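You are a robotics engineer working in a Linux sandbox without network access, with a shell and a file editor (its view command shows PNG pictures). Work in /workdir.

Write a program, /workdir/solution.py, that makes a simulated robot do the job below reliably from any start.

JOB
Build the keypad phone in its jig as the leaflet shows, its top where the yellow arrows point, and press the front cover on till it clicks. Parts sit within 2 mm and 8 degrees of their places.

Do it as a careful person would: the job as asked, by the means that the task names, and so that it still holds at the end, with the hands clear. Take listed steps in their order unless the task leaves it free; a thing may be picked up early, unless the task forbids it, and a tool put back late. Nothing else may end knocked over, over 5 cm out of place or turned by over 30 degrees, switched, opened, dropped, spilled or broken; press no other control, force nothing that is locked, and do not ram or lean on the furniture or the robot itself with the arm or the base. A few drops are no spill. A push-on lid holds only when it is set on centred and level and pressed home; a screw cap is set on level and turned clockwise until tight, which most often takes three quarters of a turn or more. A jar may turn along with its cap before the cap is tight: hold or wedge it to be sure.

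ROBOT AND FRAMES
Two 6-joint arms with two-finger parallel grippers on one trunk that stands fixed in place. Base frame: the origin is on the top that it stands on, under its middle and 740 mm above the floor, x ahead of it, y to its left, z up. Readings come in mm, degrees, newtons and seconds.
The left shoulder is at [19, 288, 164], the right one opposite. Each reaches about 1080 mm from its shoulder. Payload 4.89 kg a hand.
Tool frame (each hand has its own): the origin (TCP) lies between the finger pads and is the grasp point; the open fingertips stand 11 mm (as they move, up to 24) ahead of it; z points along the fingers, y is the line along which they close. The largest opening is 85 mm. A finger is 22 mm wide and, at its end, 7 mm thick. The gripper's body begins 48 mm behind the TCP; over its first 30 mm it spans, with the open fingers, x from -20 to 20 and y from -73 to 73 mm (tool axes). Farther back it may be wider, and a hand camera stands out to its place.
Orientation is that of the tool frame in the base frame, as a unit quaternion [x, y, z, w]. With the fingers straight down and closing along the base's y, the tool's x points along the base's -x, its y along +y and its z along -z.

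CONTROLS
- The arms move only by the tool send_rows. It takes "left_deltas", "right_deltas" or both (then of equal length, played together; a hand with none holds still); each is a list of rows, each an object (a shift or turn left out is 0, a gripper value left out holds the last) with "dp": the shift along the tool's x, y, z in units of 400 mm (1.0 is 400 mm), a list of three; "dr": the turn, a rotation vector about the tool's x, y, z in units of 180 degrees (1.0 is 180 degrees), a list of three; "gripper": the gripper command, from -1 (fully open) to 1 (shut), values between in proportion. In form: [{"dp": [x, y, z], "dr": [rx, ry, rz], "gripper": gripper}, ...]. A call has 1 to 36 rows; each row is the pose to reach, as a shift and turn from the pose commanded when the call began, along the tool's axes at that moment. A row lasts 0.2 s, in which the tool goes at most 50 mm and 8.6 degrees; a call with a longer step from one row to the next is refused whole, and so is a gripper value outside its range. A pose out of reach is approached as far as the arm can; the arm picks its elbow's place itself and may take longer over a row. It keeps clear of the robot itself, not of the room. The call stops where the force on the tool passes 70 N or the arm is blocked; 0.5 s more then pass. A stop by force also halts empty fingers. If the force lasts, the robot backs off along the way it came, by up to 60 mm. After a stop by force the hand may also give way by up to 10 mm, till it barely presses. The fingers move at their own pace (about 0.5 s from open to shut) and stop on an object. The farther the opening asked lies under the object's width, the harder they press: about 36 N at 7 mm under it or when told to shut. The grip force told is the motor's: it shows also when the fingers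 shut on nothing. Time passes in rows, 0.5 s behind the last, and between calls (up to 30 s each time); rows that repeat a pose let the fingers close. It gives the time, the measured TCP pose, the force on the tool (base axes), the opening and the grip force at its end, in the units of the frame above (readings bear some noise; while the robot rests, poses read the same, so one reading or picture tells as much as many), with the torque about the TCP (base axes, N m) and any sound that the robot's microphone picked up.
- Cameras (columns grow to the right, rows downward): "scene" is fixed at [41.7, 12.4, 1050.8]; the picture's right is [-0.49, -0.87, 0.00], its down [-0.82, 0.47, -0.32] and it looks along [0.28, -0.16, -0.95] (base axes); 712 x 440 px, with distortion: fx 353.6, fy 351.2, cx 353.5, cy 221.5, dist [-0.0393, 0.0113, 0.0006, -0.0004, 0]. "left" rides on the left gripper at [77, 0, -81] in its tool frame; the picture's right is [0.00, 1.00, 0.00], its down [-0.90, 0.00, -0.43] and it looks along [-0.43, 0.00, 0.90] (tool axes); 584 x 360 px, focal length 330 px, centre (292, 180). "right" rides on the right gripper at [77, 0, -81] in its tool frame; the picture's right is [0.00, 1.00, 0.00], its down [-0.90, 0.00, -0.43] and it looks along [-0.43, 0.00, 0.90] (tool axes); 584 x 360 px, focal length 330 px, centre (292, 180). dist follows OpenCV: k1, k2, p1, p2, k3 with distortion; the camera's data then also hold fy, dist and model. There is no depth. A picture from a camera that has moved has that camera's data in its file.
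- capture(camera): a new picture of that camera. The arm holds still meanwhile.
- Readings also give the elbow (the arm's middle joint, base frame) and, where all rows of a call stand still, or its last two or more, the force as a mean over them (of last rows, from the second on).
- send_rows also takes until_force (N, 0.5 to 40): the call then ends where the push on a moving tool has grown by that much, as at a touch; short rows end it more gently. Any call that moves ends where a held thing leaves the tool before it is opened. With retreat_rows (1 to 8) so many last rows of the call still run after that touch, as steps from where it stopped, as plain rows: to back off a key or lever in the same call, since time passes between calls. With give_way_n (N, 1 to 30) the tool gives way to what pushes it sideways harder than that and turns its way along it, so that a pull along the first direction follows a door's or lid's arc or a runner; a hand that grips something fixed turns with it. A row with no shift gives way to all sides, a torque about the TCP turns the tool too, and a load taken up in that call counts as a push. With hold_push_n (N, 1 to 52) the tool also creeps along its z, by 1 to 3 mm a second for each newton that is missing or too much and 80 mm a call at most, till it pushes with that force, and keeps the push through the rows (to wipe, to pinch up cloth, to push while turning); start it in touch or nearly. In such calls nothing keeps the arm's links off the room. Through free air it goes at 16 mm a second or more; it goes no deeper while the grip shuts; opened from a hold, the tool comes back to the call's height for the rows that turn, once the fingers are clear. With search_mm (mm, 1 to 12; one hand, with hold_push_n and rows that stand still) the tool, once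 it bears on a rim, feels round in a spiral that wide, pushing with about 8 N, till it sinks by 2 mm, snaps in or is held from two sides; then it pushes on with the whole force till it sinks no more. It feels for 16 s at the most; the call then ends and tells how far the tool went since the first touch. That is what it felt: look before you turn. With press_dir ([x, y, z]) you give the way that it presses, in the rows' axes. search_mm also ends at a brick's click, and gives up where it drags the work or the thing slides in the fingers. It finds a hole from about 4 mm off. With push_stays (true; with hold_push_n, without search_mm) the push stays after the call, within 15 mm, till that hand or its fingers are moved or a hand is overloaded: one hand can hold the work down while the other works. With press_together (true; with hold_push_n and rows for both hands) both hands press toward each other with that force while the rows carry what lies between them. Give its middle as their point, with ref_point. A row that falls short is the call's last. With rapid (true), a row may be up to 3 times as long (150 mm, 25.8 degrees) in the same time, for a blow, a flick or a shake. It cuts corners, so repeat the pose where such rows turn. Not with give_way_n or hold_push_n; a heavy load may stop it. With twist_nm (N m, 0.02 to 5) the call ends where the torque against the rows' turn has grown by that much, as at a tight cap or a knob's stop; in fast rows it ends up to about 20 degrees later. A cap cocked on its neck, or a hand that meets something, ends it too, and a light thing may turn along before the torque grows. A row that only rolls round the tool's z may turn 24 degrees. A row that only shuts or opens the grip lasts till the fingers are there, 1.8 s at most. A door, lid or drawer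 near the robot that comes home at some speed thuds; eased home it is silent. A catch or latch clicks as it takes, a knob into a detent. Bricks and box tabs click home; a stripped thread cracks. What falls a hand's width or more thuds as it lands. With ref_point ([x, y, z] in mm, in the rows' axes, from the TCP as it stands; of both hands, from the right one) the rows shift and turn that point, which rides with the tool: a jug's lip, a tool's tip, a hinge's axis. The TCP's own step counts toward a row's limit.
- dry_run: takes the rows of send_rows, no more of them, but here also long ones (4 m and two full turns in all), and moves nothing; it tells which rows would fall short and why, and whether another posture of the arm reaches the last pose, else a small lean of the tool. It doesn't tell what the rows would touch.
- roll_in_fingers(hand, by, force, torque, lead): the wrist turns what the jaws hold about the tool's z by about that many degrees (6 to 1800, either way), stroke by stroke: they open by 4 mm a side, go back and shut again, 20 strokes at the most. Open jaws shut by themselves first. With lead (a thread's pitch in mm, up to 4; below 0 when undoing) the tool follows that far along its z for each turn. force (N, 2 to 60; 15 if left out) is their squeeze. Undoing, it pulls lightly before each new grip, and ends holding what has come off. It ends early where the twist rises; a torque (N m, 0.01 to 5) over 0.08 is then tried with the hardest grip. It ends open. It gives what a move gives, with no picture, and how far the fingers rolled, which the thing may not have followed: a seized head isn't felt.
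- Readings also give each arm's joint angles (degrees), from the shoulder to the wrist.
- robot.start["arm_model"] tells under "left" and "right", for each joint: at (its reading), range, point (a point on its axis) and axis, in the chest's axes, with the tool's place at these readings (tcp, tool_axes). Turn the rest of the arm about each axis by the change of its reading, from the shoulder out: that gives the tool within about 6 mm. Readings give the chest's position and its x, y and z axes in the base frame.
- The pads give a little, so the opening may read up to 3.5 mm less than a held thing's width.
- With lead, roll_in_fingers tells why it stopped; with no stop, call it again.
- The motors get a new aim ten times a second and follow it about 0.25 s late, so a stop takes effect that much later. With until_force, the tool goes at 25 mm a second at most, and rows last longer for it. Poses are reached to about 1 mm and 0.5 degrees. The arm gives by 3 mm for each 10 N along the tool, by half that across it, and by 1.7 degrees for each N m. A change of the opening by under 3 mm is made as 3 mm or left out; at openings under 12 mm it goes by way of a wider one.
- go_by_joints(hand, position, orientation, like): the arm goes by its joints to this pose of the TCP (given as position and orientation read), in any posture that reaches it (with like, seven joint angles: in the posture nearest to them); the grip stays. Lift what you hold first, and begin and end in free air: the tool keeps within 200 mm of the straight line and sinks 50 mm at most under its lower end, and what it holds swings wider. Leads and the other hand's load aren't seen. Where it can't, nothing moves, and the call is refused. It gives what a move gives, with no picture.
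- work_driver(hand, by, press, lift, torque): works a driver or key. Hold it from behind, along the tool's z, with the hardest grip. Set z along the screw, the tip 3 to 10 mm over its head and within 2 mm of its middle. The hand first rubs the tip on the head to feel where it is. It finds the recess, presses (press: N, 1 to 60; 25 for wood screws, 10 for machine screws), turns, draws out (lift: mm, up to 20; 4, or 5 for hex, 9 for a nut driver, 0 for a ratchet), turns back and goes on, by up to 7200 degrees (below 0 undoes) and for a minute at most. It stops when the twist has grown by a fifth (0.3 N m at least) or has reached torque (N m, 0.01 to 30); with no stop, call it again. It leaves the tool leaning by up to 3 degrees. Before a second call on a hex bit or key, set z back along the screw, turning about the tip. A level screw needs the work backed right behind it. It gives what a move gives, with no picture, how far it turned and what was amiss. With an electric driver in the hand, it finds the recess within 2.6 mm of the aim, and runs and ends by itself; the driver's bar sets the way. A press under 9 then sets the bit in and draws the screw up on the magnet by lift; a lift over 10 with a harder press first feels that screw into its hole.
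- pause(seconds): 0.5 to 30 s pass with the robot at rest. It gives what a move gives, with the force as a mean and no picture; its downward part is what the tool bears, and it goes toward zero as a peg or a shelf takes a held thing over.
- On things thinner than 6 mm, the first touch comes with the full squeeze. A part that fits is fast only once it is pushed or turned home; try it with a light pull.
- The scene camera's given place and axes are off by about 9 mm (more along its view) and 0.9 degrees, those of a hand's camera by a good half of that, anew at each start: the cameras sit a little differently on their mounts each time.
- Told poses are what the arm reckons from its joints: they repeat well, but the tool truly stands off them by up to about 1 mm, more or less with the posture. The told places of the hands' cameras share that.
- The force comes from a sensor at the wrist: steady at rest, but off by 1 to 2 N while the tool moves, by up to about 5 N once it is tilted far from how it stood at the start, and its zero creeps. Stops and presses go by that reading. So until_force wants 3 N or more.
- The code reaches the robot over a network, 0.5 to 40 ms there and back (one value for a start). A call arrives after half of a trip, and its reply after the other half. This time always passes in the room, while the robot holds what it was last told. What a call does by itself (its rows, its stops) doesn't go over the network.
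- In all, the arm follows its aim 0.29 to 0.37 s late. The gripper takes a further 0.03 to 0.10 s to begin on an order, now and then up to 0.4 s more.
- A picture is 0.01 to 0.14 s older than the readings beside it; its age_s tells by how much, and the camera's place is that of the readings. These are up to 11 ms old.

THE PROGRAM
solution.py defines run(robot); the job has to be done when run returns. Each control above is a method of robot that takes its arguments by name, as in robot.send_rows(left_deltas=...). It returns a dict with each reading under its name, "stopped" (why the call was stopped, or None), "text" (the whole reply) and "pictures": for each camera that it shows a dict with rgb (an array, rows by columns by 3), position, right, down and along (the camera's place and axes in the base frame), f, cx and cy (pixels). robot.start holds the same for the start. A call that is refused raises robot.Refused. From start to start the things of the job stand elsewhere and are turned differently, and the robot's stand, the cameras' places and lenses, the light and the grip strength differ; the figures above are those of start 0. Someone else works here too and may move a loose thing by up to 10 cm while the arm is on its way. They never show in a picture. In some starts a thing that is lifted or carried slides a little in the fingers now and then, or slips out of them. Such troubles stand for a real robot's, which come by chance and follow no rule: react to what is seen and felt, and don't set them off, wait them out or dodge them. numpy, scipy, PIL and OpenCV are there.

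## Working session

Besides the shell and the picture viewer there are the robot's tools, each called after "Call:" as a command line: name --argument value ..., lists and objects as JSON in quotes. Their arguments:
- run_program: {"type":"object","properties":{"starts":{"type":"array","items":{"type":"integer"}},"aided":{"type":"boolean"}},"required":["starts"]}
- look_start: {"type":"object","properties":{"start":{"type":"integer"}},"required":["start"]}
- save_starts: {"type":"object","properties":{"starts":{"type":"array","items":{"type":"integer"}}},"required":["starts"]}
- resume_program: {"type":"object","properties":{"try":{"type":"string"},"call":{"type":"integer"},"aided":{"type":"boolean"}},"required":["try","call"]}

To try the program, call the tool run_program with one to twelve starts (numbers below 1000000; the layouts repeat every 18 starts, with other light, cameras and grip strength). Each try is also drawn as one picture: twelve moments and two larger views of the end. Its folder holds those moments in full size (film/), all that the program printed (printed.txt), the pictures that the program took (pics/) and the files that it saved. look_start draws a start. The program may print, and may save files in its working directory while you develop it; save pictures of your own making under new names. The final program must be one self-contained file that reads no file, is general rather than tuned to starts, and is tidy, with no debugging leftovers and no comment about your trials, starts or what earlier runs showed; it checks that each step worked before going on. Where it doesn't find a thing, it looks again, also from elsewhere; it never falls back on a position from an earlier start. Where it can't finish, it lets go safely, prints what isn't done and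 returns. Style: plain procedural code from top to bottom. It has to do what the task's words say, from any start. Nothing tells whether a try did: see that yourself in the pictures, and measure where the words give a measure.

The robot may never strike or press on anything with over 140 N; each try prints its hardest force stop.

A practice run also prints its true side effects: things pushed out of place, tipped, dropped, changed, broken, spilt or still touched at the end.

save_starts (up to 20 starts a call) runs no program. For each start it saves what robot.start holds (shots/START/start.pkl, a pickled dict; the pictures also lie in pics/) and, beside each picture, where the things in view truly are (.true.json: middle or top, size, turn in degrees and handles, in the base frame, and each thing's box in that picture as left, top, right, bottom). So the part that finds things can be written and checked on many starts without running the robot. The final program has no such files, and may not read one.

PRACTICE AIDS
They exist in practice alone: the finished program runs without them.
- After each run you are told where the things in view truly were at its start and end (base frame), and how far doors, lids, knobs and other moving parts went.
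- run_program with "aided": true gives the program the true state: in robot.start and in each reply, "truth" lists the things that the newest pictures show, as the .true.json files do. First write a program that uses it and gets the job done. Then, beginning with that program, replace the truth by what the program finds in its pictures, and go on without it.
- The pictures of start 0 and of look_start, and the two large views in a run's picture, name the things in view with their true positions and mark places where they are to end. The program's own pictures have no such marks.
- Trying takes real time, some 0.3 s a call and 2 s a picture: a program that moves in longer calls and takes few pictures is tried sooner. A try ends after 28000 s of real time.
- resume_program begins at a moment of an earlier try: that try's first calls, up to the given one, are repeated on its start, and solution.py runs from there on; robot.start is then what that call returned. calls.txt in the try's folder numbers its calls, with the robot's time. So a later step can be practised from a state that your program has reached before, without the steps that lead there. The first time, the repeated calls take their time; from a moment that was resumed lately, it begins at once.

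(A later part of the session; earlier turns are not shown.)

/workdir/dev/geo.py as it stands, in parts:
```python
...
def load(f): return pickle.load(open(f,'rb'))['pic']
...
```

View /workdir/pics/a.png

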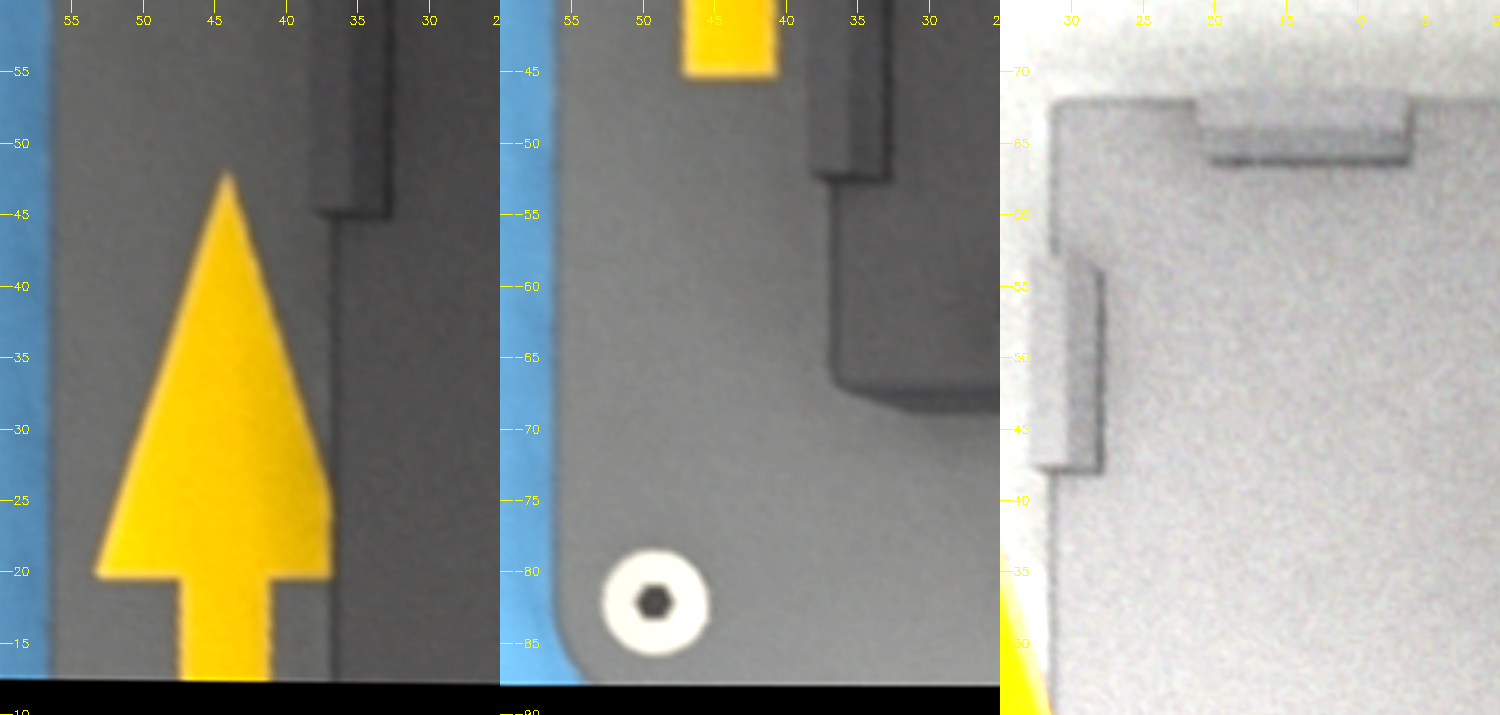

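```bash
cd /workdir; ls; ls dev runs; cat dev/lib0.py; cat dev/geo.py
```

```text
dev
pics
runs
shots
solution.py
start0
dev:
ba.py
baL.py
cal0L.npy
cal0R.npy
e1.py
e2.py
e3.py
e4.py
e5.py
geo.py
lib0.py
meas.py
mont.py
or1.py
or2.py
t.py
t2.py

runs:
002_start1
003_start0
004_start0
005_start0
006_start0
007_start0
import numpy as np, cv2, pickle, json, time
from scipy.spatial.transform import Rotation as Rot
CAM_P=np.array([77.,0,-81])
S={}
def Rz(a): return Rot.from_euler('z',a,degrees=True).as_matrix()
def Ry(a): return Rot.from_euler('y',a,degrees=True).as_matrix()
def Rx(a): return Rot.from_euler('x',a,degrees=True).as_matrix()
DOWN=np.diag([-1.,1,-1])
def pose(h):
    r=S['r']; return np.array(r[h+'_position'],float), Rot.from_quat(r[h+'_orientation']).as_matrix()
def upd(r):
    S['r']={**S['r'],**r}; return r
def move(robot,h,p,R,grip=None,step=45,astep=8,hold=0,**kw):
    p=np.array(p,float)
    while True:
        p0,R0=pose(h)
        d=R0.T@(p-p0); rv=Rot.from_matrix(R0.T@R).as_rotvec(degrees=True)
        n=max(1,int(np.ceil(max(np.linalg.norm(d)/step,np.linalg.norm(rv)/astep))))
        rows=[]
        for i in list(range(1,min(n,34)+1))+[min(n,34)]*hold:
            row={'dp':list(d*i/n/400),'dr':list(rv*i/n/180)}
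            if grip is not None: row['gripper']=grip
            rows.append(row)
        r=upd(robot.send_rows(**{h+'_deltas':rows},**kw))
        if r['stopped']: print('STOPPED',r['stopped'])
        if n<=34 or r['stopped']: return r
def snap(robot,h,name):
    r=robot.capture(camera=h)
    pic=r['pictures'][h]
    cv2.imwrite(name+'.png',pic['rgb'][:,:,::-1])
    pickle.dump({'pic':pic,'r':{k:v for k,v in S['r'].items() if k not in('pictures','arm_model')},'truth':r.get('truth')},open(name+'.pkl','wb'))
    return pic
def look(robot,h,target,R,dist):
    al=R@np.array([-0.4285,0,0.9036])
    return move(robot,h,np.array(target)-al*dist-R@CAM_P,R)
def view(robot,h,target,yaw,tilt,tipz,name,row=130):
    R=Rz(yaw)@Ry(tilt)@DOWN
    ray=R@(np.array([-0.4285,0,0.9036])+(row-180)/330*np.array([-0.9036,0,-0.4285]))
    tip=R@np.array([0,0,12.]); lowest=tip[2]-11*abs(np.sin(np.radians(tilt)))
    camz=tipz-lowest+(R@CAM_P)[2]
    k=(target[2]-camz)/ray[2]
    p=np.array(target)-k*ray-R@CAM_P
    p0,R0=pose(h)
    if np.degrees(Rot.from_matrix(R0.T@R).magnitude())>20:
        move(robot,h,[p0[0],p0[1],max(p0[2],80)],R0)
        move(robot,h,[p[0],p[1],max(p[2],80)],R)
    r=move(robot,h,p,R,hold=2)
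    if np.linalg.norm(pose(h)[0]-p)>2: print('short',name,pose(h)[0]-p)
    return snap(robot,h,name)
import numpy as np, cv2, pickle, glob
from scipy.spatial.transform import Rotation as Rot
from scipy.optimize import least_squares
def Rz(a): return Rot.from_euler('z',a,degrees=True).as_matrix()
def load(f): return pickle.load(open(f,'rb'))['pic']
def cam(pic,cal=np.zeros(7)):
    R=np.array([pic['right'],pic['down'],pic['along']]).T
    R=Rot.from_matrix(R).as_matrix()
    return np.array(pic['position'])+R@cal[:3], R@Rot.from_rotvec(np.radians(cal[3:6])).as_matrix(), pic['f']*(1+cal[6]/100)
def proj(c,P,cx=291.5,cy=179.5):
    q=(np.asarray(P,float)-c[0])@c[1]
    return q[...,:2]/q[...,2:]*c[2]+[cx,cy]
def back(c,uv,z):
    uv=np.asarray(uv,float)
    d=np.concatenate([(uv-[291.5,179.5])/c[2],np.ones(uv.shape[:-1]+(1,))],-1)@c[1].T
    return c[0]+d*((z-c[0][2])/d[...,2:])
def ortho(img,c,org,R,u,v,z,res):
    # picture up = +u (object x), picture left = +v
    U,V=np.meshgrid(np.arange(u[1],u[0],-res),np.arange(v[1],v[0],-res),indexing='ij')
    P=np.stack([U,V,np.full_like(U,z)],-1)@R.T+org
    m=proj(c,P).astype(np.float32)
    return cv2.remap(img,m[...,0],m[...,1],cv2.INTER_CUBIC),P
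```

```bash
cd /workdir; cat dev/meas.py; cat dev/or1.py; cat dev/mont.py; cat solution.py | tail -80
```

```text
# offline: fit rectangles / discs (with height) to many views
from geo import *
from scipy.ndimage import map_coordinates, gaussian_filter1d
def outline(kind,q,n=8):
    x,y,a,b,z=q
    if kind=='disc':
        t=np.arange(4*n)*2*np.pi/(4*n); N=np.c_[np.cos(t),np.sin(t),0*t]
        return np.array([x,y,z])+N*a/2,N
    t=np.linspace(-1,1,n); P=[];N=[]
    ta=t*max(a/2-1.0 if kind=='rect' else a/2-9,.1); tb=t*max(b/2-1.0 if kind=='rect' else b/2-9,.1)
    for s in(1,-1):
        P+=[np.c_[x+s*a/2+0*t,y+tb,z+0*t],np.c_[x+ta,y+s*b/2+0*t,z+0*t]]
        N+=[np.tile([s,0,0.],(n,1)),np.tile([0,s,0.],(n,1))]
    return np.vstack(P),np.vstack(N)
def edges(img,c,P,N,rng,minc=6):
    uv=proj(c,P); T=np.cross([0,0,1.],N); t=proj(c,P+T*.1)-uv; t/=np.linalg.norm(t,axis=1)[:,None]
    n=np.c_[t[:,1],-t[:,0]]
    s=np.arange(-rng-2,rng+2.01,.25)
    pr=0
    for k in(-1,0,1):
        G=uv[:,None]+n[:,None]*s[None,:,None]+k*t[:,None]
        pr=pr+cv2.remap(img,G[...,0].astype(np.float32),G[...,1].astype(np.float32),cv2.INTER_CUBIC)/3
    g=np.linalg.norm(gaussian_filter1d(pr,2,axis=1,order=1)*4,axis=2)
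    i=g[:,8:-8].argmax(1)+8; k=np.arange(len(i))
    a,b,cc=g[k,i-1],g[k,i],g[k,i+1]
    d=s[i]+.25*(a-cc)/(2*(a-2*b+cc)-1e-9)
    ok=(b>minc)&(b>=a)&(b>=cc)&(uv[:,0]>6)&(uv[:,0]<578)&(uv[:,1]>6)&(uv[:,1]<354)&~((uv[:,1]>250)&(abs(uv[:,0]-300)>115))
    return uv+n*d[:,None],n,ok
def fit(pics,cal,org,yaw,shapes,rngs=(3,2,1.5,1.5),freepose=True,verbose=True,minc=6):
    R=Rz(yaw); org=np.array(org,float)
    cams=[cam(p,cal) for p in pics]; imgs=[p['rgb'].astype(np.float32) for p in pics]
    Q=np.array([s[2] for s in shapes],float); sh=np.zeros((len(pics),2))
    for rng in rngs:
        obs=[]
        for j,(c,im) in enumerate(zip(cams,imgs)):
            P,N=map(np.vstack,zip(*[outline(s[1],q) for s,q in zip(shapes,Q)]))
            c2=c
            E,n,ok=edges(im,c,P@R.T+org+np.r_[sh[j],0],N@R.T,rng,minc); obs.append((E,n,ok))
        def res(x):
            Q=x[:len(shapes)*5].reshape(-1,5); sh=x[len(shapes)*5:].reshape(-1,2)
            P=np.vstack([outline(s[1],q)[0] for s,q in zip(shapes,Q)])@R.T+org
            return np.concatenate([(((proj(c,P+np.r_[d,0])-E)*n).sum(1))[ok] for c,d,(E,n,ok) in zip(cams,sh,obs)]+[sh.ravel()*(6 if freepose else 100),(x[:Q.size]-Q0.ravel())*.05])
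        Q0=Q.copy()
        s=least_squares(res,np.r_[Q.ravel(),sh.ravel()],loss='cauchy',f_scale=.3)
        Q=s.x[:Q.size].reshape(-1,5); sh=s.x[Q.size:].reshape(-1,2)
    if verbose:
        for s_,q in zip(shapes,Q): print(s_[0],q.round(2))
        print('med res',np.median(abs(s.fun)).round(3),'shift sd',sh.std(0).round(2))
    return Q,sh
if __name__=='__main__':
    D='/workdir/runs/004_start0/'; cal=np.load('cal0R.npy')
    pics=[load(f) for f in sorted(glob.glob(D+'[AS]*.pkl'))]
    fit(pics,cal,(263,45,13),7,[('bat','rect',(-13.7,-1,30.3,21,1.3)),('spk','disc',(28.4,9,11.2,11.2,1.3)),('cam','rect',(30.3,-14,5.5,5.5,1.3)),('torch','rect',(53.3,7,6,7.8,1.3)),('jack','rect',(51.5,-10,8.4,4.8,1.3)),('usb','rect',(-53.7,9,5.6,7,1.3)),('mot','rect',(-51.8,-13,4.5,9.2,1.3))])
from geo import *
import sys
D='/workdir/runs/004_start0/'; cal=np.load('cal0R.npy')
def grid(o,u,v,res,step=5):
    o=o.copy()
    for a in np.arange(np.ceil(u[0]/step)*step,u[1],step):
        y=int(round((u[1]-a)/res)); cv2.line(o,(0,y),(12,y),(255,255,0),1); cv2.putText(o,f'{a:.0f}',(13,y+4),0,0.4,(255,255,0),1)
    for a in np.arange(np.ceil(v[0]/step)*step,v[1],step):
        x=int(round((v[1]-a)/res)); cv2.line(o,(x,0),(x,12),(255,255,0),1); cv2.putText(o,f'{a:.0f}',(x-8,24),0,0.4,(255,255,0),1)
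    return o
def tile(names,org,yaw,u,v,z,res,gain=1.5):
    out=[]
    for n in names:
        p=load(D+n+'.pkl')
        o,_=ortho(p['rgb'],cam(p,cal),np.array([*org,0.]),Rz(yaw),u,v,z,res)
        out.append(grid(np.clip(o*gain,0,255).astype(np.uint8),u,v,res))
    return np.hstack(out)[:,:,::-1]
if __name__=='__main__':
    cv2.imwrite('../pics/a.png',np.hstack([tile(['A00'],(263,45),7,(-67,67),(-31,31),14.3,0.1),tile(['A00'],(254,125),7,(-67,67),(-31,31),14.5,0.1)]))
import cv2,sys,numpy as np
out,sc,cols=sys.argv[1],float(sys.argv[2]),int(sys.argv[3])
ims=[cv2.resize(cv2.imread(f)[::-1,::-1],None,fx=sc,fy=sc,interpolation=cv2.INTER_CUBIC) for f in sys.argv[4:]]
while len(ims)%cols: ims.append(ims[0]*0)
cv2.imwrite(out,np.vstack([np.hstack(ims[i:i+cols]) for i in range(0,len(ims),cols)]))
import numpy as np, cv2, pickle, json, time
from scipy.spatial.transform import Rotation as Rot
CAM_P=np.array([77.,0,-81])
S={}
def Rz(a): return Rot.from_euler('z',a,degrees=True).as_matrix()
def Ry(a): return Rot.from_euler('y',a,degrees=True).as_matrix()
def Rx(a): return Rot.from_euler('x',a,degrees=True).as_matrix()
DOWN=np.diag([-1.,1,-1])
def pose(h):
    r=S['r']; return np.array(r[h+'_position'],float), Rot.from_quat(r[h+'_orientation']).as_matrix()
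def upd(r):
    S['r']={**S['r'],**r}; return r
def move(robot,h,p,R,grip=None,step=45,astep=8,hold=0,**kw):
    p=np.array(p,float)
    while True:
        p0,R0=pose(h)
        d=R0.T@(p-p0); rv=Rot.from_matrix(R0.T@R).as_rotvec(degrees=True)
        n=max(1,int(np.ceil(max(np.linalg.norm(d)/step,np.linalg.norm(rv)/astep))))
        rows=[]
        for i in list(range(1,min(n,34)+1))+[min(n,34)]*hold:
            row={'dp':list(d*i/n/400),'dr':list(rv*i/n/180)}
            if grip is not None: row['gripper']=grip
            rows.append(row)
        r=upd(robot.send_rows(**{h+'_deltas':rows},**kw))
        if r['stopped']: print('STOPPED',r['stopped'])
        if n<=34 or r['stopped']: return r
def snap(robot,h,name):
    r=robot.capture(camera=h)
    pic=r['pictures'][h]
    cv2.imwrite(name+'.png',pic['rgb'][:,:,::-1])
    pickle.dump({'pic':pic,'r':{k:v for k,v in S['r'].items() if k not in('pictures','arm_model')},'truth':r.get('truth')},open(name+'.pkl','wb'))
    return pic
def look(robot,h,target,R,dist):
    al=R@np.array([-0.4285,0,0.9036])
    return move(robot,h,np.array(target)-al*dist-R@CAM_P,R)
def view(robot,h,target,yaw,tilt,tipz,name,row=130):
    R=Rz(yaw)@Ry(tilt)@DOWN
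    ray=R@(np.array([-0.4285,0,0.9036])+(row-180)/330*np.array([-0.9036,0,-0.4285]))
    tip=R@np.array([0,0,12.]); lowest=tip[2]-11*abs(np.sin(np.radians(tilt)))
    camz=tipz-lowest+(R@CAM_P)[2]
    k=(target[2]-camz)/ray[2]
    p=np.array(target)-k*ray-R@CAM_P
    p0,R0=pose(h)
    if np.degrees(Rot.from_matrix(R0.T@R).magnitude())>20:
        move(robot,h,[p0[0],p0[1],max(p0[2],80)],R0)
        move(robot,h,[p[0],p[1],max(p[2],80)],R)
    r=move(robot,h,p,R,hold=2)
    if np.linalg.norm(pose(h)[0]-p)>2: print('short',name,pose(h)[0]-p)
    return snap(robot,h,name)
def run(robot):
    S['r']=robot.start
    MR=Rz(90)@Rx(-25.45)
    np.set_printoptions(precision=2,suppress=True,linewidth=160)
    for k in range(8):
        r=move(robot,'left',[400-10*k,200+15*k,300],Rz(10*k)@DOWN)
        a=r['left_position']
        for j in range(2):
            c=robot.capture(camera='left'); p=c['pictures']['left']
            if k==j==0: print(c.keys(),c['text'])
            R=np.array([p['right'],p['down'],p['along']]).T@MR.T
            q=upd(robot.pause(seconds=0.5))
            print(a,q['left_position'],p['position']-R@[76.86,.17,-81.5]-q['left_position'],p['age_s'])
```

View /workdir/start0/pics/000_scene.png

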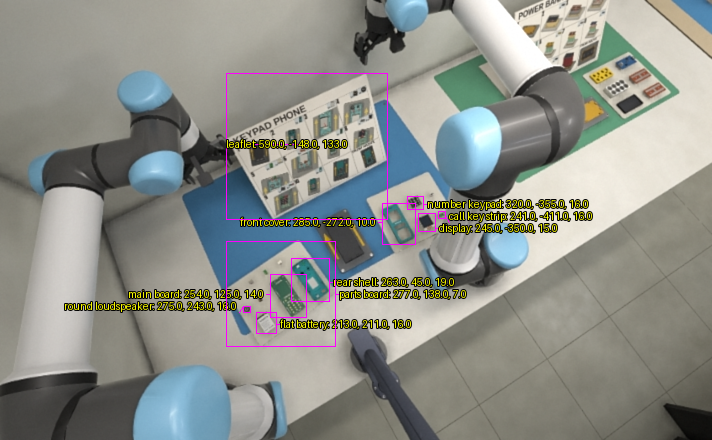

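```bash
cd /workdir; ls runs/004_start0 runs/005_start0 | tr '\n' ' '; ls pics; cat dev/ba.py; python3 - <<'E'
import json,glob,pickle
print(open('shots/0/pics/'+sorted(__import__('os').listdir('shots/0/pics'))[0]).name)
print(glob.glob('shots/0/*'),glob.glob('shots/0/pics/*'))
d=json.load(open(glob.glob('shots/0/pics/*scene.true.json')[0]))
print(d)
E
```

```text
runs/004_start0: A00.pkl A00.png A01.pkl A01.png A02.pkl A02.png A03.pkl A03.png A04.pkl A04.png A05.pkl A05.png A06.pkl A06.png A07.pkl A07.png A08.pkl A08.png A09.pkl A09.png A10.pkl A10.png A11.pkl A11.png J00.pkl J00.png J01.pkl J01.png J02.pkl J02.png J03.pkl J03.png J04.pkl J04.png J05.pkl J05.png J06.pkl J06.png J07.pkl J07.png J08.pkl J08.png J09.pkl J09.png J10.pkl J10.png J11.pkl J11.png J12.pkl J12.png J13.pkl J13.png M00.pkl M00.png M01.pkl M01.png M02.pkl M02.png M03.pkl M03.png M04.pkl M04.png M05.pkl M05.png M06.pkl M06.png M07.pkl M07.png M08.pkl M08.png M09.pkl M09.png M10.pkl M10.png M11.pkl M11.png P00.pkl P00.png P01.pkl P01.png P02.pkl P02.png P03.pkl P03.png P04.pkl P04.png P05.pkl P05.png P06.pkl P06.png P07.pkl P07.png P08.pkl P08.png P09.pkl P09.png P10.pkl P10.png P11.pkl P11.png S00.pkl S00.png S01.pkl S01.png S02.pkl S02.png S03.pkl S03.png S04.pkl S04.png S05.pkl S05.png S06.pkl S06.png S07.pkl S07.png S08.pkl S08.png S09.pkl S09.png S10.pkl S10.png S11.pkl S11.png S12.pkl S12.png S13.pkl S13.png S14.pkl S14.png S15.pkl S15.png S16.pkl S16.png S17.pkl S17.png S18.pkl S18.png S19.pkl S19.png S20.pkl S20.png S21.pkl S21.png S22.pkl S22.png S23.pkl S23.png S24.pkl S24.png S25.pkl S25.png S26.pkl S26.png calls.txt film film.png pics printed.txt solution.py  runs/005_start0: A00.pkl A00.png A01.pkl A01.png A02.pkl A02.png A03.pkl A03.png A04.pkl A04.png A05.pkl A05.png A06.pkl A06.png A07.pkl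 A07.png A08.pkl A08.png G-0.2.pkl G-0.2.png G-0.4.pkl G-0.4.png G-0.6.pkl G-0.6.png G-1.pkl G-1.png G0.2.pkl G0.2.png G0.4.pkl G0.4.png G0.6.pkl G0.6.png G0.8.pkl G0.8.png G0.pkl G0.png G1.pkl G1.png P00.pkl P00.png P01.pkl P01.png P02.pkl P02.png P03.pkl P03.png P04.pkl P04.png P05.pkl P05.png P06.pkl P06.png P07.pkl P07.png P08.pkl P08.png P09.pkl P09.png P10.pkl P10.png P11.pkl P11.png P12.pkl P12.png P13.pkl P13.png P14.pkl P14.png P15.pkl P15.png P16.pkl P16.png P17.pkl P17.png P18.pkl P18.png P19.pkl P19.png P20.pkl P20.png P21.pkl P21.png P22.pkl P22.png P23.pkl P23.png P24.pkl P24.png P25.pkl P25.png P26.pkl P26.png P27.pkl P27.png P28.pkl P28.png P29.pkl P29.png calls.txt film film.png pics printed.txt solution.py a.png
b.png
leaf0.png
leaf1.png
leaf2.png
scenes0.png
scenes1.png
scenes2.png
from geo import *
D='/workdir/runs/004_start0/'
names=sorted(f[len(D):-4] for f in glob.glob(D+'[AMS]*.pkl'))
pics={n:load(D+n+'.pkl') for n in names}
def blobs(pic,cal):
    c=cam(pic,cal)
    o,P=ortho(pic['rgb'],c,np.array([254,125,0.]),Rz(7),(-70,20),(-32,32),14.3,0.1)
    o=o.astype(float); y=(o[...,0]-o[...,2])
    y=cv2.GaussianBlur(y,(0,0),1)
    n,lab,st,ce=cv2.connectedComponentsWithStats((y>25).astype(np.uint8))
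    out=[]
    for i in range(1,n):
        if 1500<st[i,4]<2800 and abs(st[i,2]-st[i,3])<5:
            p=np.array([254,125,0.])+Rz(7)@[20-ce[i,1]*.1,32-ce[i,0]*.1,14.3]
            out.append((p,proj(c,p),st[i,4]))
    return out
cal=np.zeros(7)
obs=[]
for n in names:
    b=blobs(pics[n],cal)
    if len(b)==15:
        L=np.array([Rz(-7)@x[0] for x in b]); o=np.argsort(-L[:,0]).reshape(5,3)
        o=np.array([r[np.argsort(-L[r,1])] for r in o]).ravel()
        for k,i in enumerate(o): obs.append((n,k,b[i][1]))
        X0=np.array([b[i][0] for i in o])
def solve(obs,cal,X0):
    ns=sorted({o[0] for o in obs}); G={n:([o[1] for o in obs if o[0]==n],np.array([o[2] for o in obs if o[0]==n])) for n in ns}
    def res(x):
        X=x[7:].reshape(-1,3)
        return np.concatenate([(proj(cam(pics[n],x[:7]),X[G[n][0]])-G[n][1]).ravel() for n in ns])
    s=least_squares(res,np.r_[cal,X0.ravel()],loss='soft_l1',f_scale=0.5)
    r=res(s.x); i=0
    for n in ns:
        k=len(G[n][0]); q=r[i:i+2*k].reshape(-1,2); i+=2*k; print(n,k,q.mean(0).round(2),q.std(0).round(2))
    return s.x[:7],s.x[7:].reshape(-1,3)
cal,X=solve(obs,cal,X0); print(cal)
obs=[]
for n in names:
    for p,uv,a in blobs(pics[n],cal):
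        d=np.linalg.norm(X[:,:2]-p[:2],axis=1)
        if d.min()<2.5: obs.append((n,d.argmin(),uv))
cal,X=solve(obs,cal,X); print(cal.round(3)); print(((X-[254,125,0])@Rz(7)).round(2))
np.save('/workdir/dev/cal0R.npy',cal)
shots/0/pics/000_left.json
['shots/0/start.pkl', 'shots/0/pics'] ['shots/0/pics/000_scene.png', 'shots/0/pics/000_left.json', 'shots/0/pics/000_left.png', 'shots/0/pics/000_scene.json', 'shots/0/pics/000_scene.true.json', 'shots/0/pics/000_right.true.json', 'shots/0/pics/000_right.png', 'shots/0/pics/000_left.true.json', 'shots/0/pics/000_right.json']
{'time_s': 0.0, 'things': [{'name': 'rear shell', 'centre': [263.0, 45.0, 19.0], 'size': [54.0, 126.0, 11.0], 'yaw': -83.0, 'tilt': 0, 'foot_top_z': [13.0, 24.0], 'box': [291, 258, 329, 301]}, {'name': 'flat battery', 'centre': [213.0, 211.0, 16.0], 'size': [34.0, 50.0, 5.0], 'yaw': -83.0, 'tilt': 0, 'foot_top_z': [13.0, 18.0], 'box': [256, 312, 276, 333]}, {'name': 'round loudspeaker', 'centre': [275.0, 243.0, 16.0], 'size': [18.0, 18.0, 5.0], 'yaw': -83.0, 'tilt': 0, 'foot_top_z': [13.0, 18.0], 'box': [243, 306, 250, 312]}, {'name': 'main board', 'centre': [254.0, 125.0, 14.0], 'size': [49.0, 120.0, 3.0], 'yaw': -83.0, 'tilt': 0, 'foot_top_z': [13.0, 16.0], 'box': [270, 274, 306, 317]}, {'name': 'display', 'centre': [245.0, -350.0, 15.0], 'size': [38.0, 46.0, 4.0], 'yaw': -94.0, 'tilt': 0, 'foot_top_z': [13.0, 17.0], 'box': [418, 213, 435, 231]}, {'name': 'call key strip', 'centre': [241.0, -411.0, 16.0], 'size': [38.0, 13.0, 6.0], 'yaw': -94.0, 'tilt': 0, 'foot_top_z': [13.0, 19.0], 'box': [438, 211, 445, 218]}, {'name': 'number keypad', 'centre': [320.0, -355.0, 16.0], 'size': [38.0, 35.0, 6.0], 'yaw': -94.0, 'tilt': 0, 'foot_top_z': [13.0, 19.0], 'box': [407, 196, 423, 209]}, {'name': 'front cover',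 'centre': [285.0, -272.0, 10.0], 'size': [54.0, 126.0, 10.0], 'yaw': -94.0, 'tilt': 0, 'foot_top_z': [5.0, 16.0], 'box': [382, 203, 415, 244]}, {'name': 'leaflet', 'centre': [590.0, -148.0, 133.0], 'size': [420.0, 193.0, 265.0], 'yaw': -89.0, 'tilt': 0, 'foot_top_z': [0.0, 265.0], 'box': [226, 73, 387, 219]}, {'name': 'parts board', 'centre': [277.0, 138.0, 7.0], 'size': [260.0, 200.0, 13.0], 'yaw': -83.0, 'tilt': 0, 'foot_top_z': [0.0, 13.0], 'box': [226, 241, 335, 346]}]}
```

```bash
cd /workdir; R=runs/004_start0; python3 dev/mont.py pics/a.png 1.0 3 $R/A00.png $R/J00.png $R/J03.png $R/J07.png $R/P00.png $R/P05.png $R/S00.png $R/S10.png $R/M00.png; R=runs/005_start0; python3 dev/mont.py pics/b.png 1.0 3 $R/A00.png $R/P00.png $R/P06.png $R/P12.png $R/P18.png $R/P24.png $R/G-1.png $R/G0.png $R/G0.8.png
```

```text
(no output)
```

View /workdir/pics/a.png

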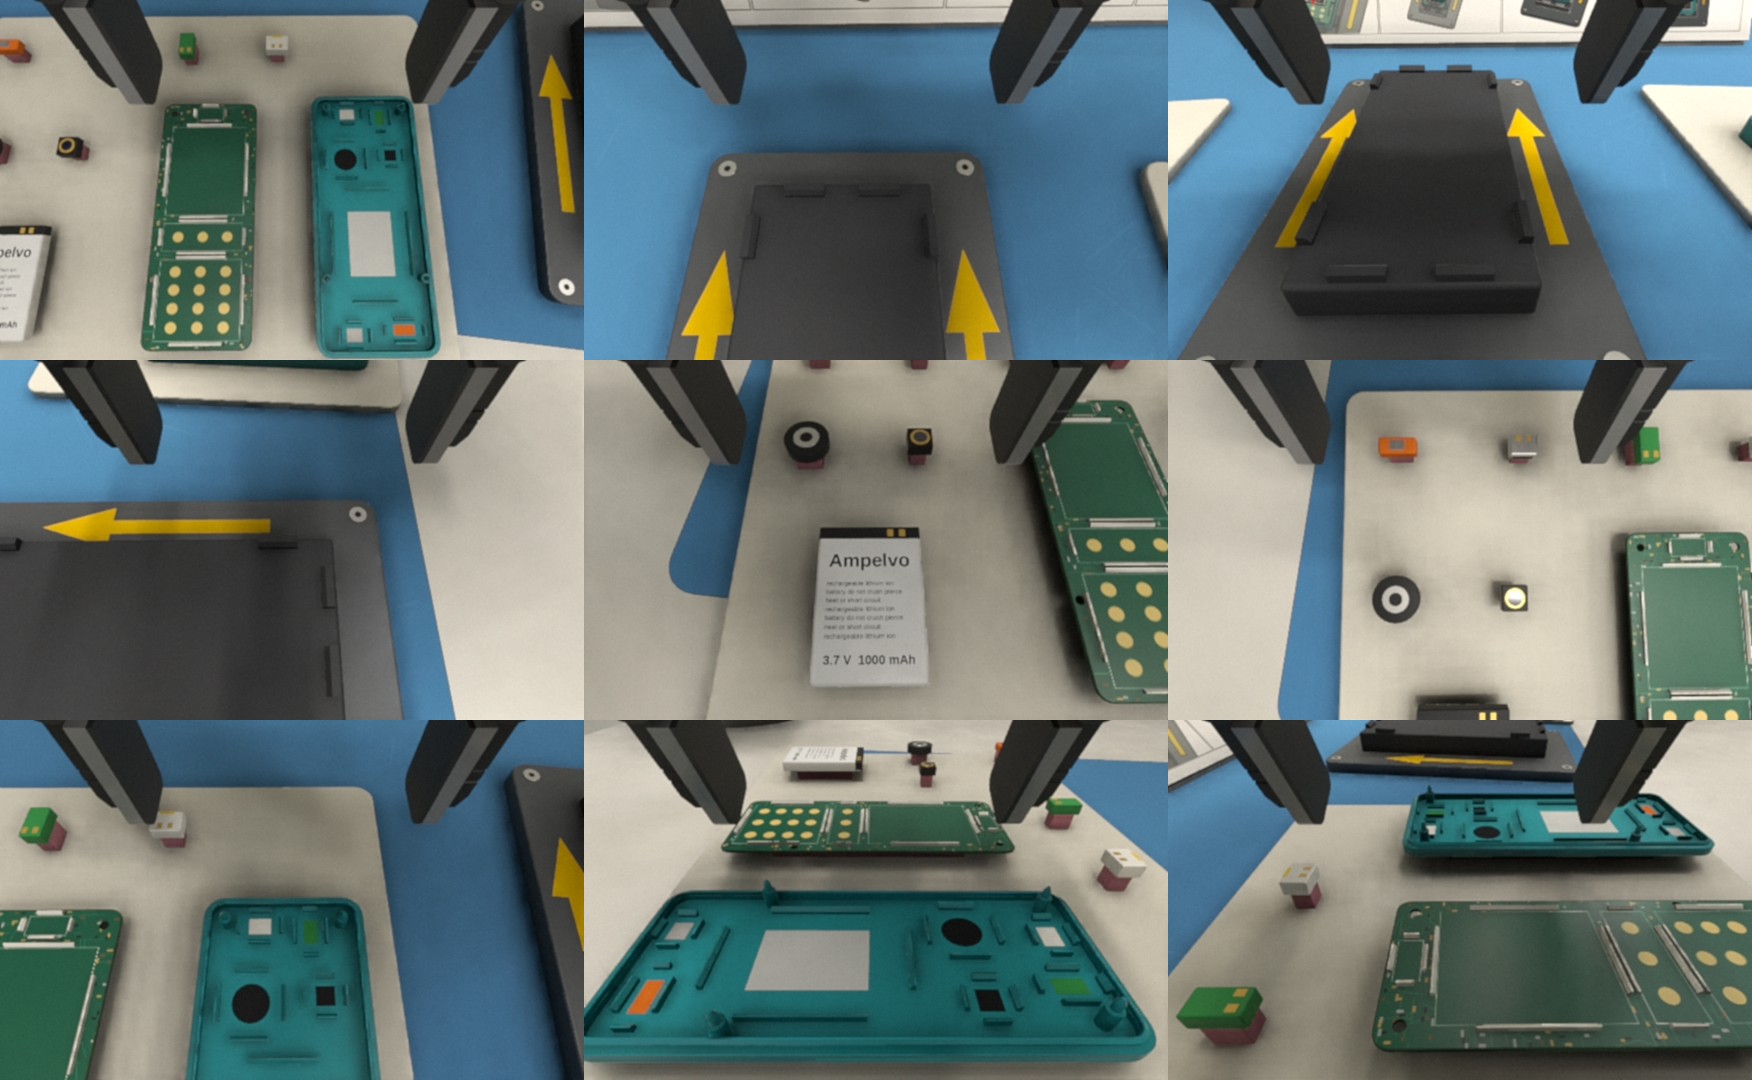

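View /workdir/pics/b.png

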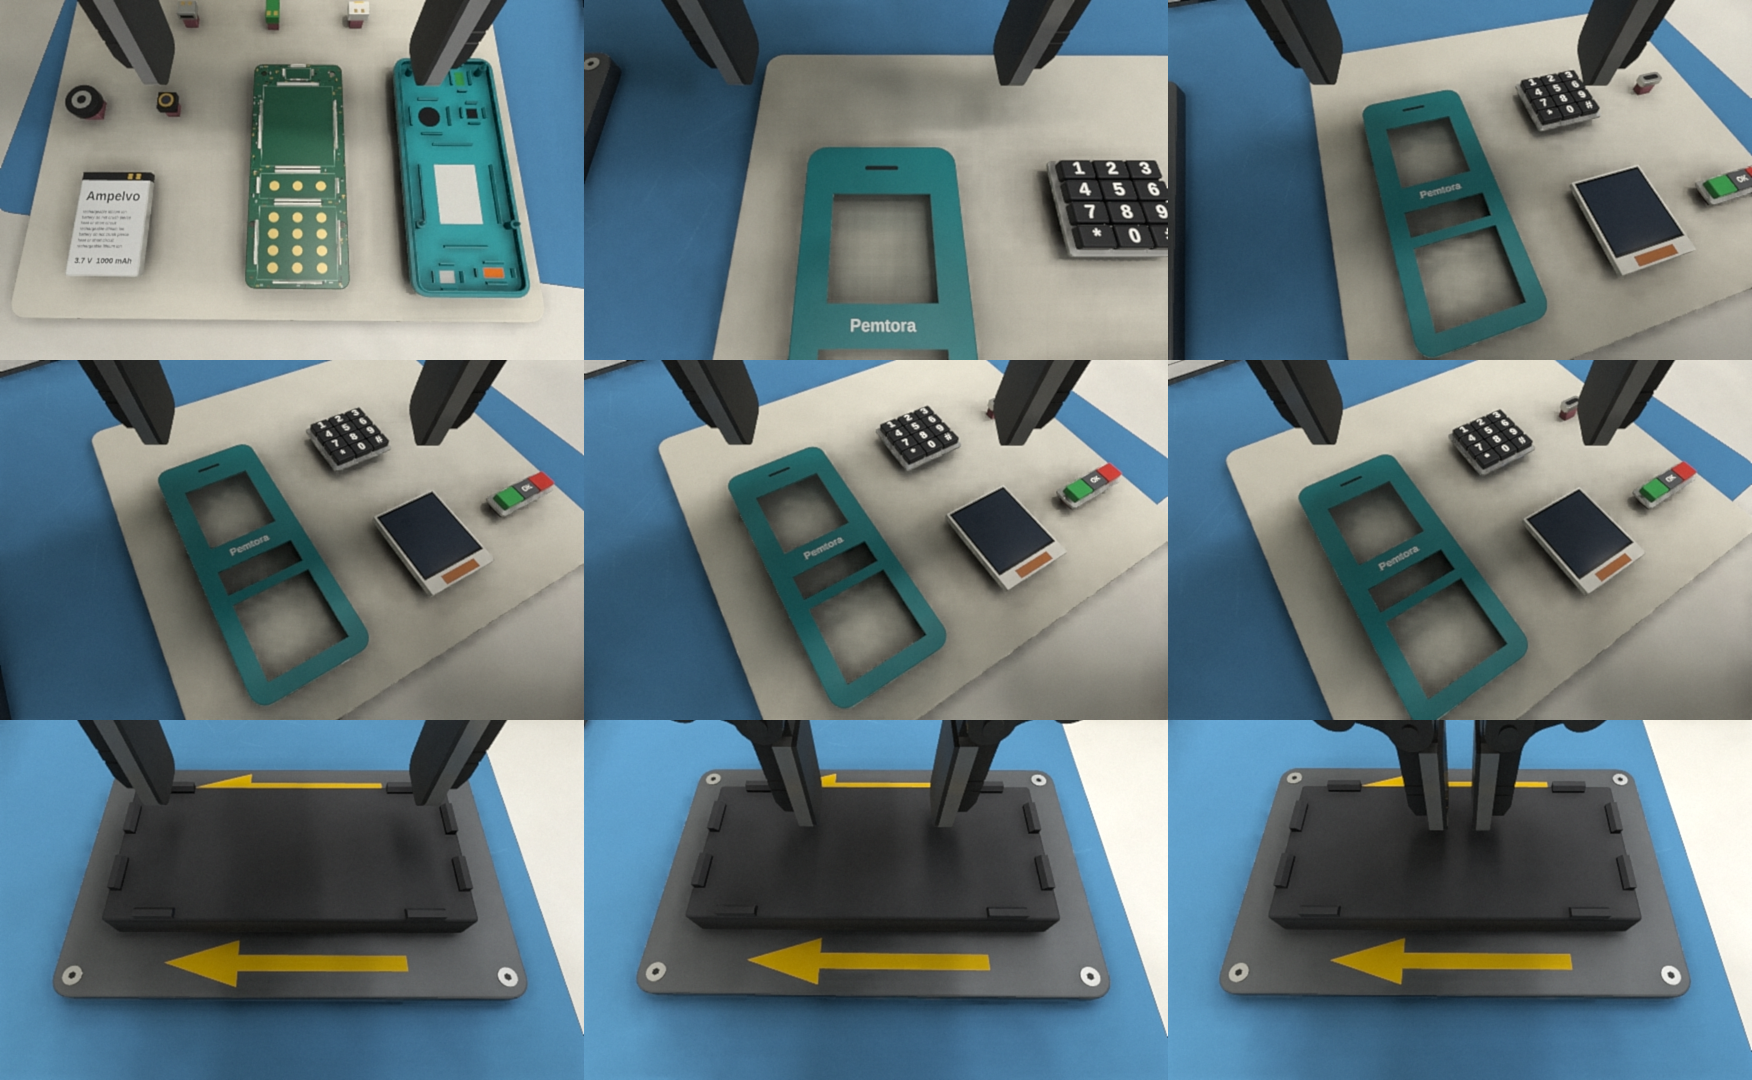

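```bash
cd /workdir; python3 - <<'E'
import json,glob,pickle,numpy as np
for s in range(18):
    T={}
    for f in glob.glob(f'shots/{s}/pics/*.true.json'):
        for t in json.load(open(f))['things']: T[t['name']]=t
    st=pickle.load(open(f'shots/{s}/start.pkl','rb'))
    g=lambda n:(tuple(int(x) for x in T[n]['centre'][:2])+(int(T[n]['yaw'])+90,)) if n in T else None
    print(s,'shell',g('rear shell'),'bat',g('flat battery'),'disp',g('display'),'call',g('call key strip'),'cov',g('front cover'),'leaf',g('leaflet'),'cam',np.round(st['pictures']['scene']['position']), 'chest',np.round(st['chest position']))
E
```

```text
0 shell (263, 45, 7) bat (213, 211, 7) disp (245, -350, -4) call (241, -411, -4) cov (285, -272, -4) leaf (590, -148, 1) cam [  42.   12. 1051.] chest [ -0.   0. 164.]
1 shell (261, 66, 30) bat (151, 199, 30) disp (238, -260, -9) call (228, -321, -9) cov (286, -187, -9) leaf (548, 18, -1) cam [  31. -161.  994.] chest [ -0.  -0. 164.]
2 shell (256, 26, 2) bat (221, 195, 2) disp (233, -340, 7) call (241, -401, 7) cov (261, -233, 175) leaf (567, -58, -6) cam [ 42. -46. 997.] chest [  0.  -0. 164.]
3 shell (210, 144, -8) bat (203, 317, -8) disp (185, -203, -7) call (177, -265, -7) cov (295, -112, 169) leaf (585, -29, -9) cam [  38.  -96. 1082.] chest [ -0.   0. 164.]
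4 shell (221, 86, 12) bat (157, 246, 12) disp (194, -264, -21) call (172, -322, -21) cov (282, -194, 15) leaf (543, -141, -3) cam [ -18.   -9. 1038.] chest [  0.   0. 164.]
5 shell (214, 119, 6) bat (168, 285, 6) disp (227, -273, 0) call (227, -335, 0) cov (347, -152, 40) leaf (571, -69, -1) cam [  63. -107. 1062.] chest [ -0.   0. 164.]
6 shell (195, 9, 3) bat (155, 177, 3) disp (262, -353, 18) call (281, -412, 18) cov (253, -253, -17) leaf (583, -147, -5) cam [  13.   46. 1040.] chest [ -0.   0. 164.]
7 shell (256, 100, 25) bat (156, 241, 25) disp (190, -284, -8) call (182, -346, -8) cov (282, -187, 190) leaf (510, -180, -3) cam [ 26. -58. 989.] chest [ -0.   0. 164.]
8 shell (299, 24, -1) bat (272, 194, -1) disp (220, -290, -13) call (207, -351, -13) cov (272, -220, -13) leaf (581, -203, 0) cam [ 126. -814.  599.] chest [ -0.   0. 164.]
9 shell (95, 121, 3) bat (56, 290, 3) disp (141, -218, 3) call (145, -279, 3) cov (171, -136, 3) leaf (479, 104, 6) cam [-105.    9.  823.] chest [  0.  -0. 164.]
10 shell (280, 118, -5) bat (264, 290, -5) disp (203, -255, 0) call (203, -317, 0) cov (326, -123, 188) leaf (576, 14, -6) cam [ -23.   70. 1031.] chest [  0.   0. 164.]
11 shell (262, 169, 3) bat (222, 337, 3) disp (275, -267, 2) call (277, -329, 2) cov (377, -167, 208) leaf (592, -65, 10) cam [  16. -161. 1054.] chest [  0.  -0. 164.]
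12 shell (294, 75, -6) bat (284, 247, -6) disp (287, -381, 16) call (305, -440, 16) cov (298, -294, 16) leaf (613, -24, 4) cam [ 41.  53. 988.] chest [ -0.   0. 164.]
13 shell (245, 34, 26) bat (144, 174, 26) disp (215, -354, 10) call (226, -415, 10) cov (302, -249, 176) leaf (576, -104, -15) cam [ -10.  106. 1004.] chest [  0.   0. 164.]
14 shell (189, 68, -14) bat (202, 241, -14) disp None call None cov (227, -292, 19) leaf (603, -146, 6) cam [ -94.  -36. 1074.] chest [ -0.  -0. 164.]
15 shell (258, 105, 7) bat (207, 270, 7) disp (231, -304, 24) call (256, -361, 24) cov (229, -217, 24) leaf (539, 68, 2) cam [  28.   22. 1068.] chest [  0.  -0. 164.]
16 shell (266, 57, -1) bat (239, 228, -1) disp (198, -315, -8) call (189, -376, -8) cov (245, -241, -8) leaf (581, 8, 10) cam [  146. -1010.   369.] chest [  0.   0. 164.]
17 shell (238, 150, -25) bat (282, 317, -25) disp (156, -216, -13) call (142, -277, -13) cov (293, -117, 181) leaf (579, 28, 0) cam [ 72. 317. 961.] chest [ -0.   0. 164.]
```

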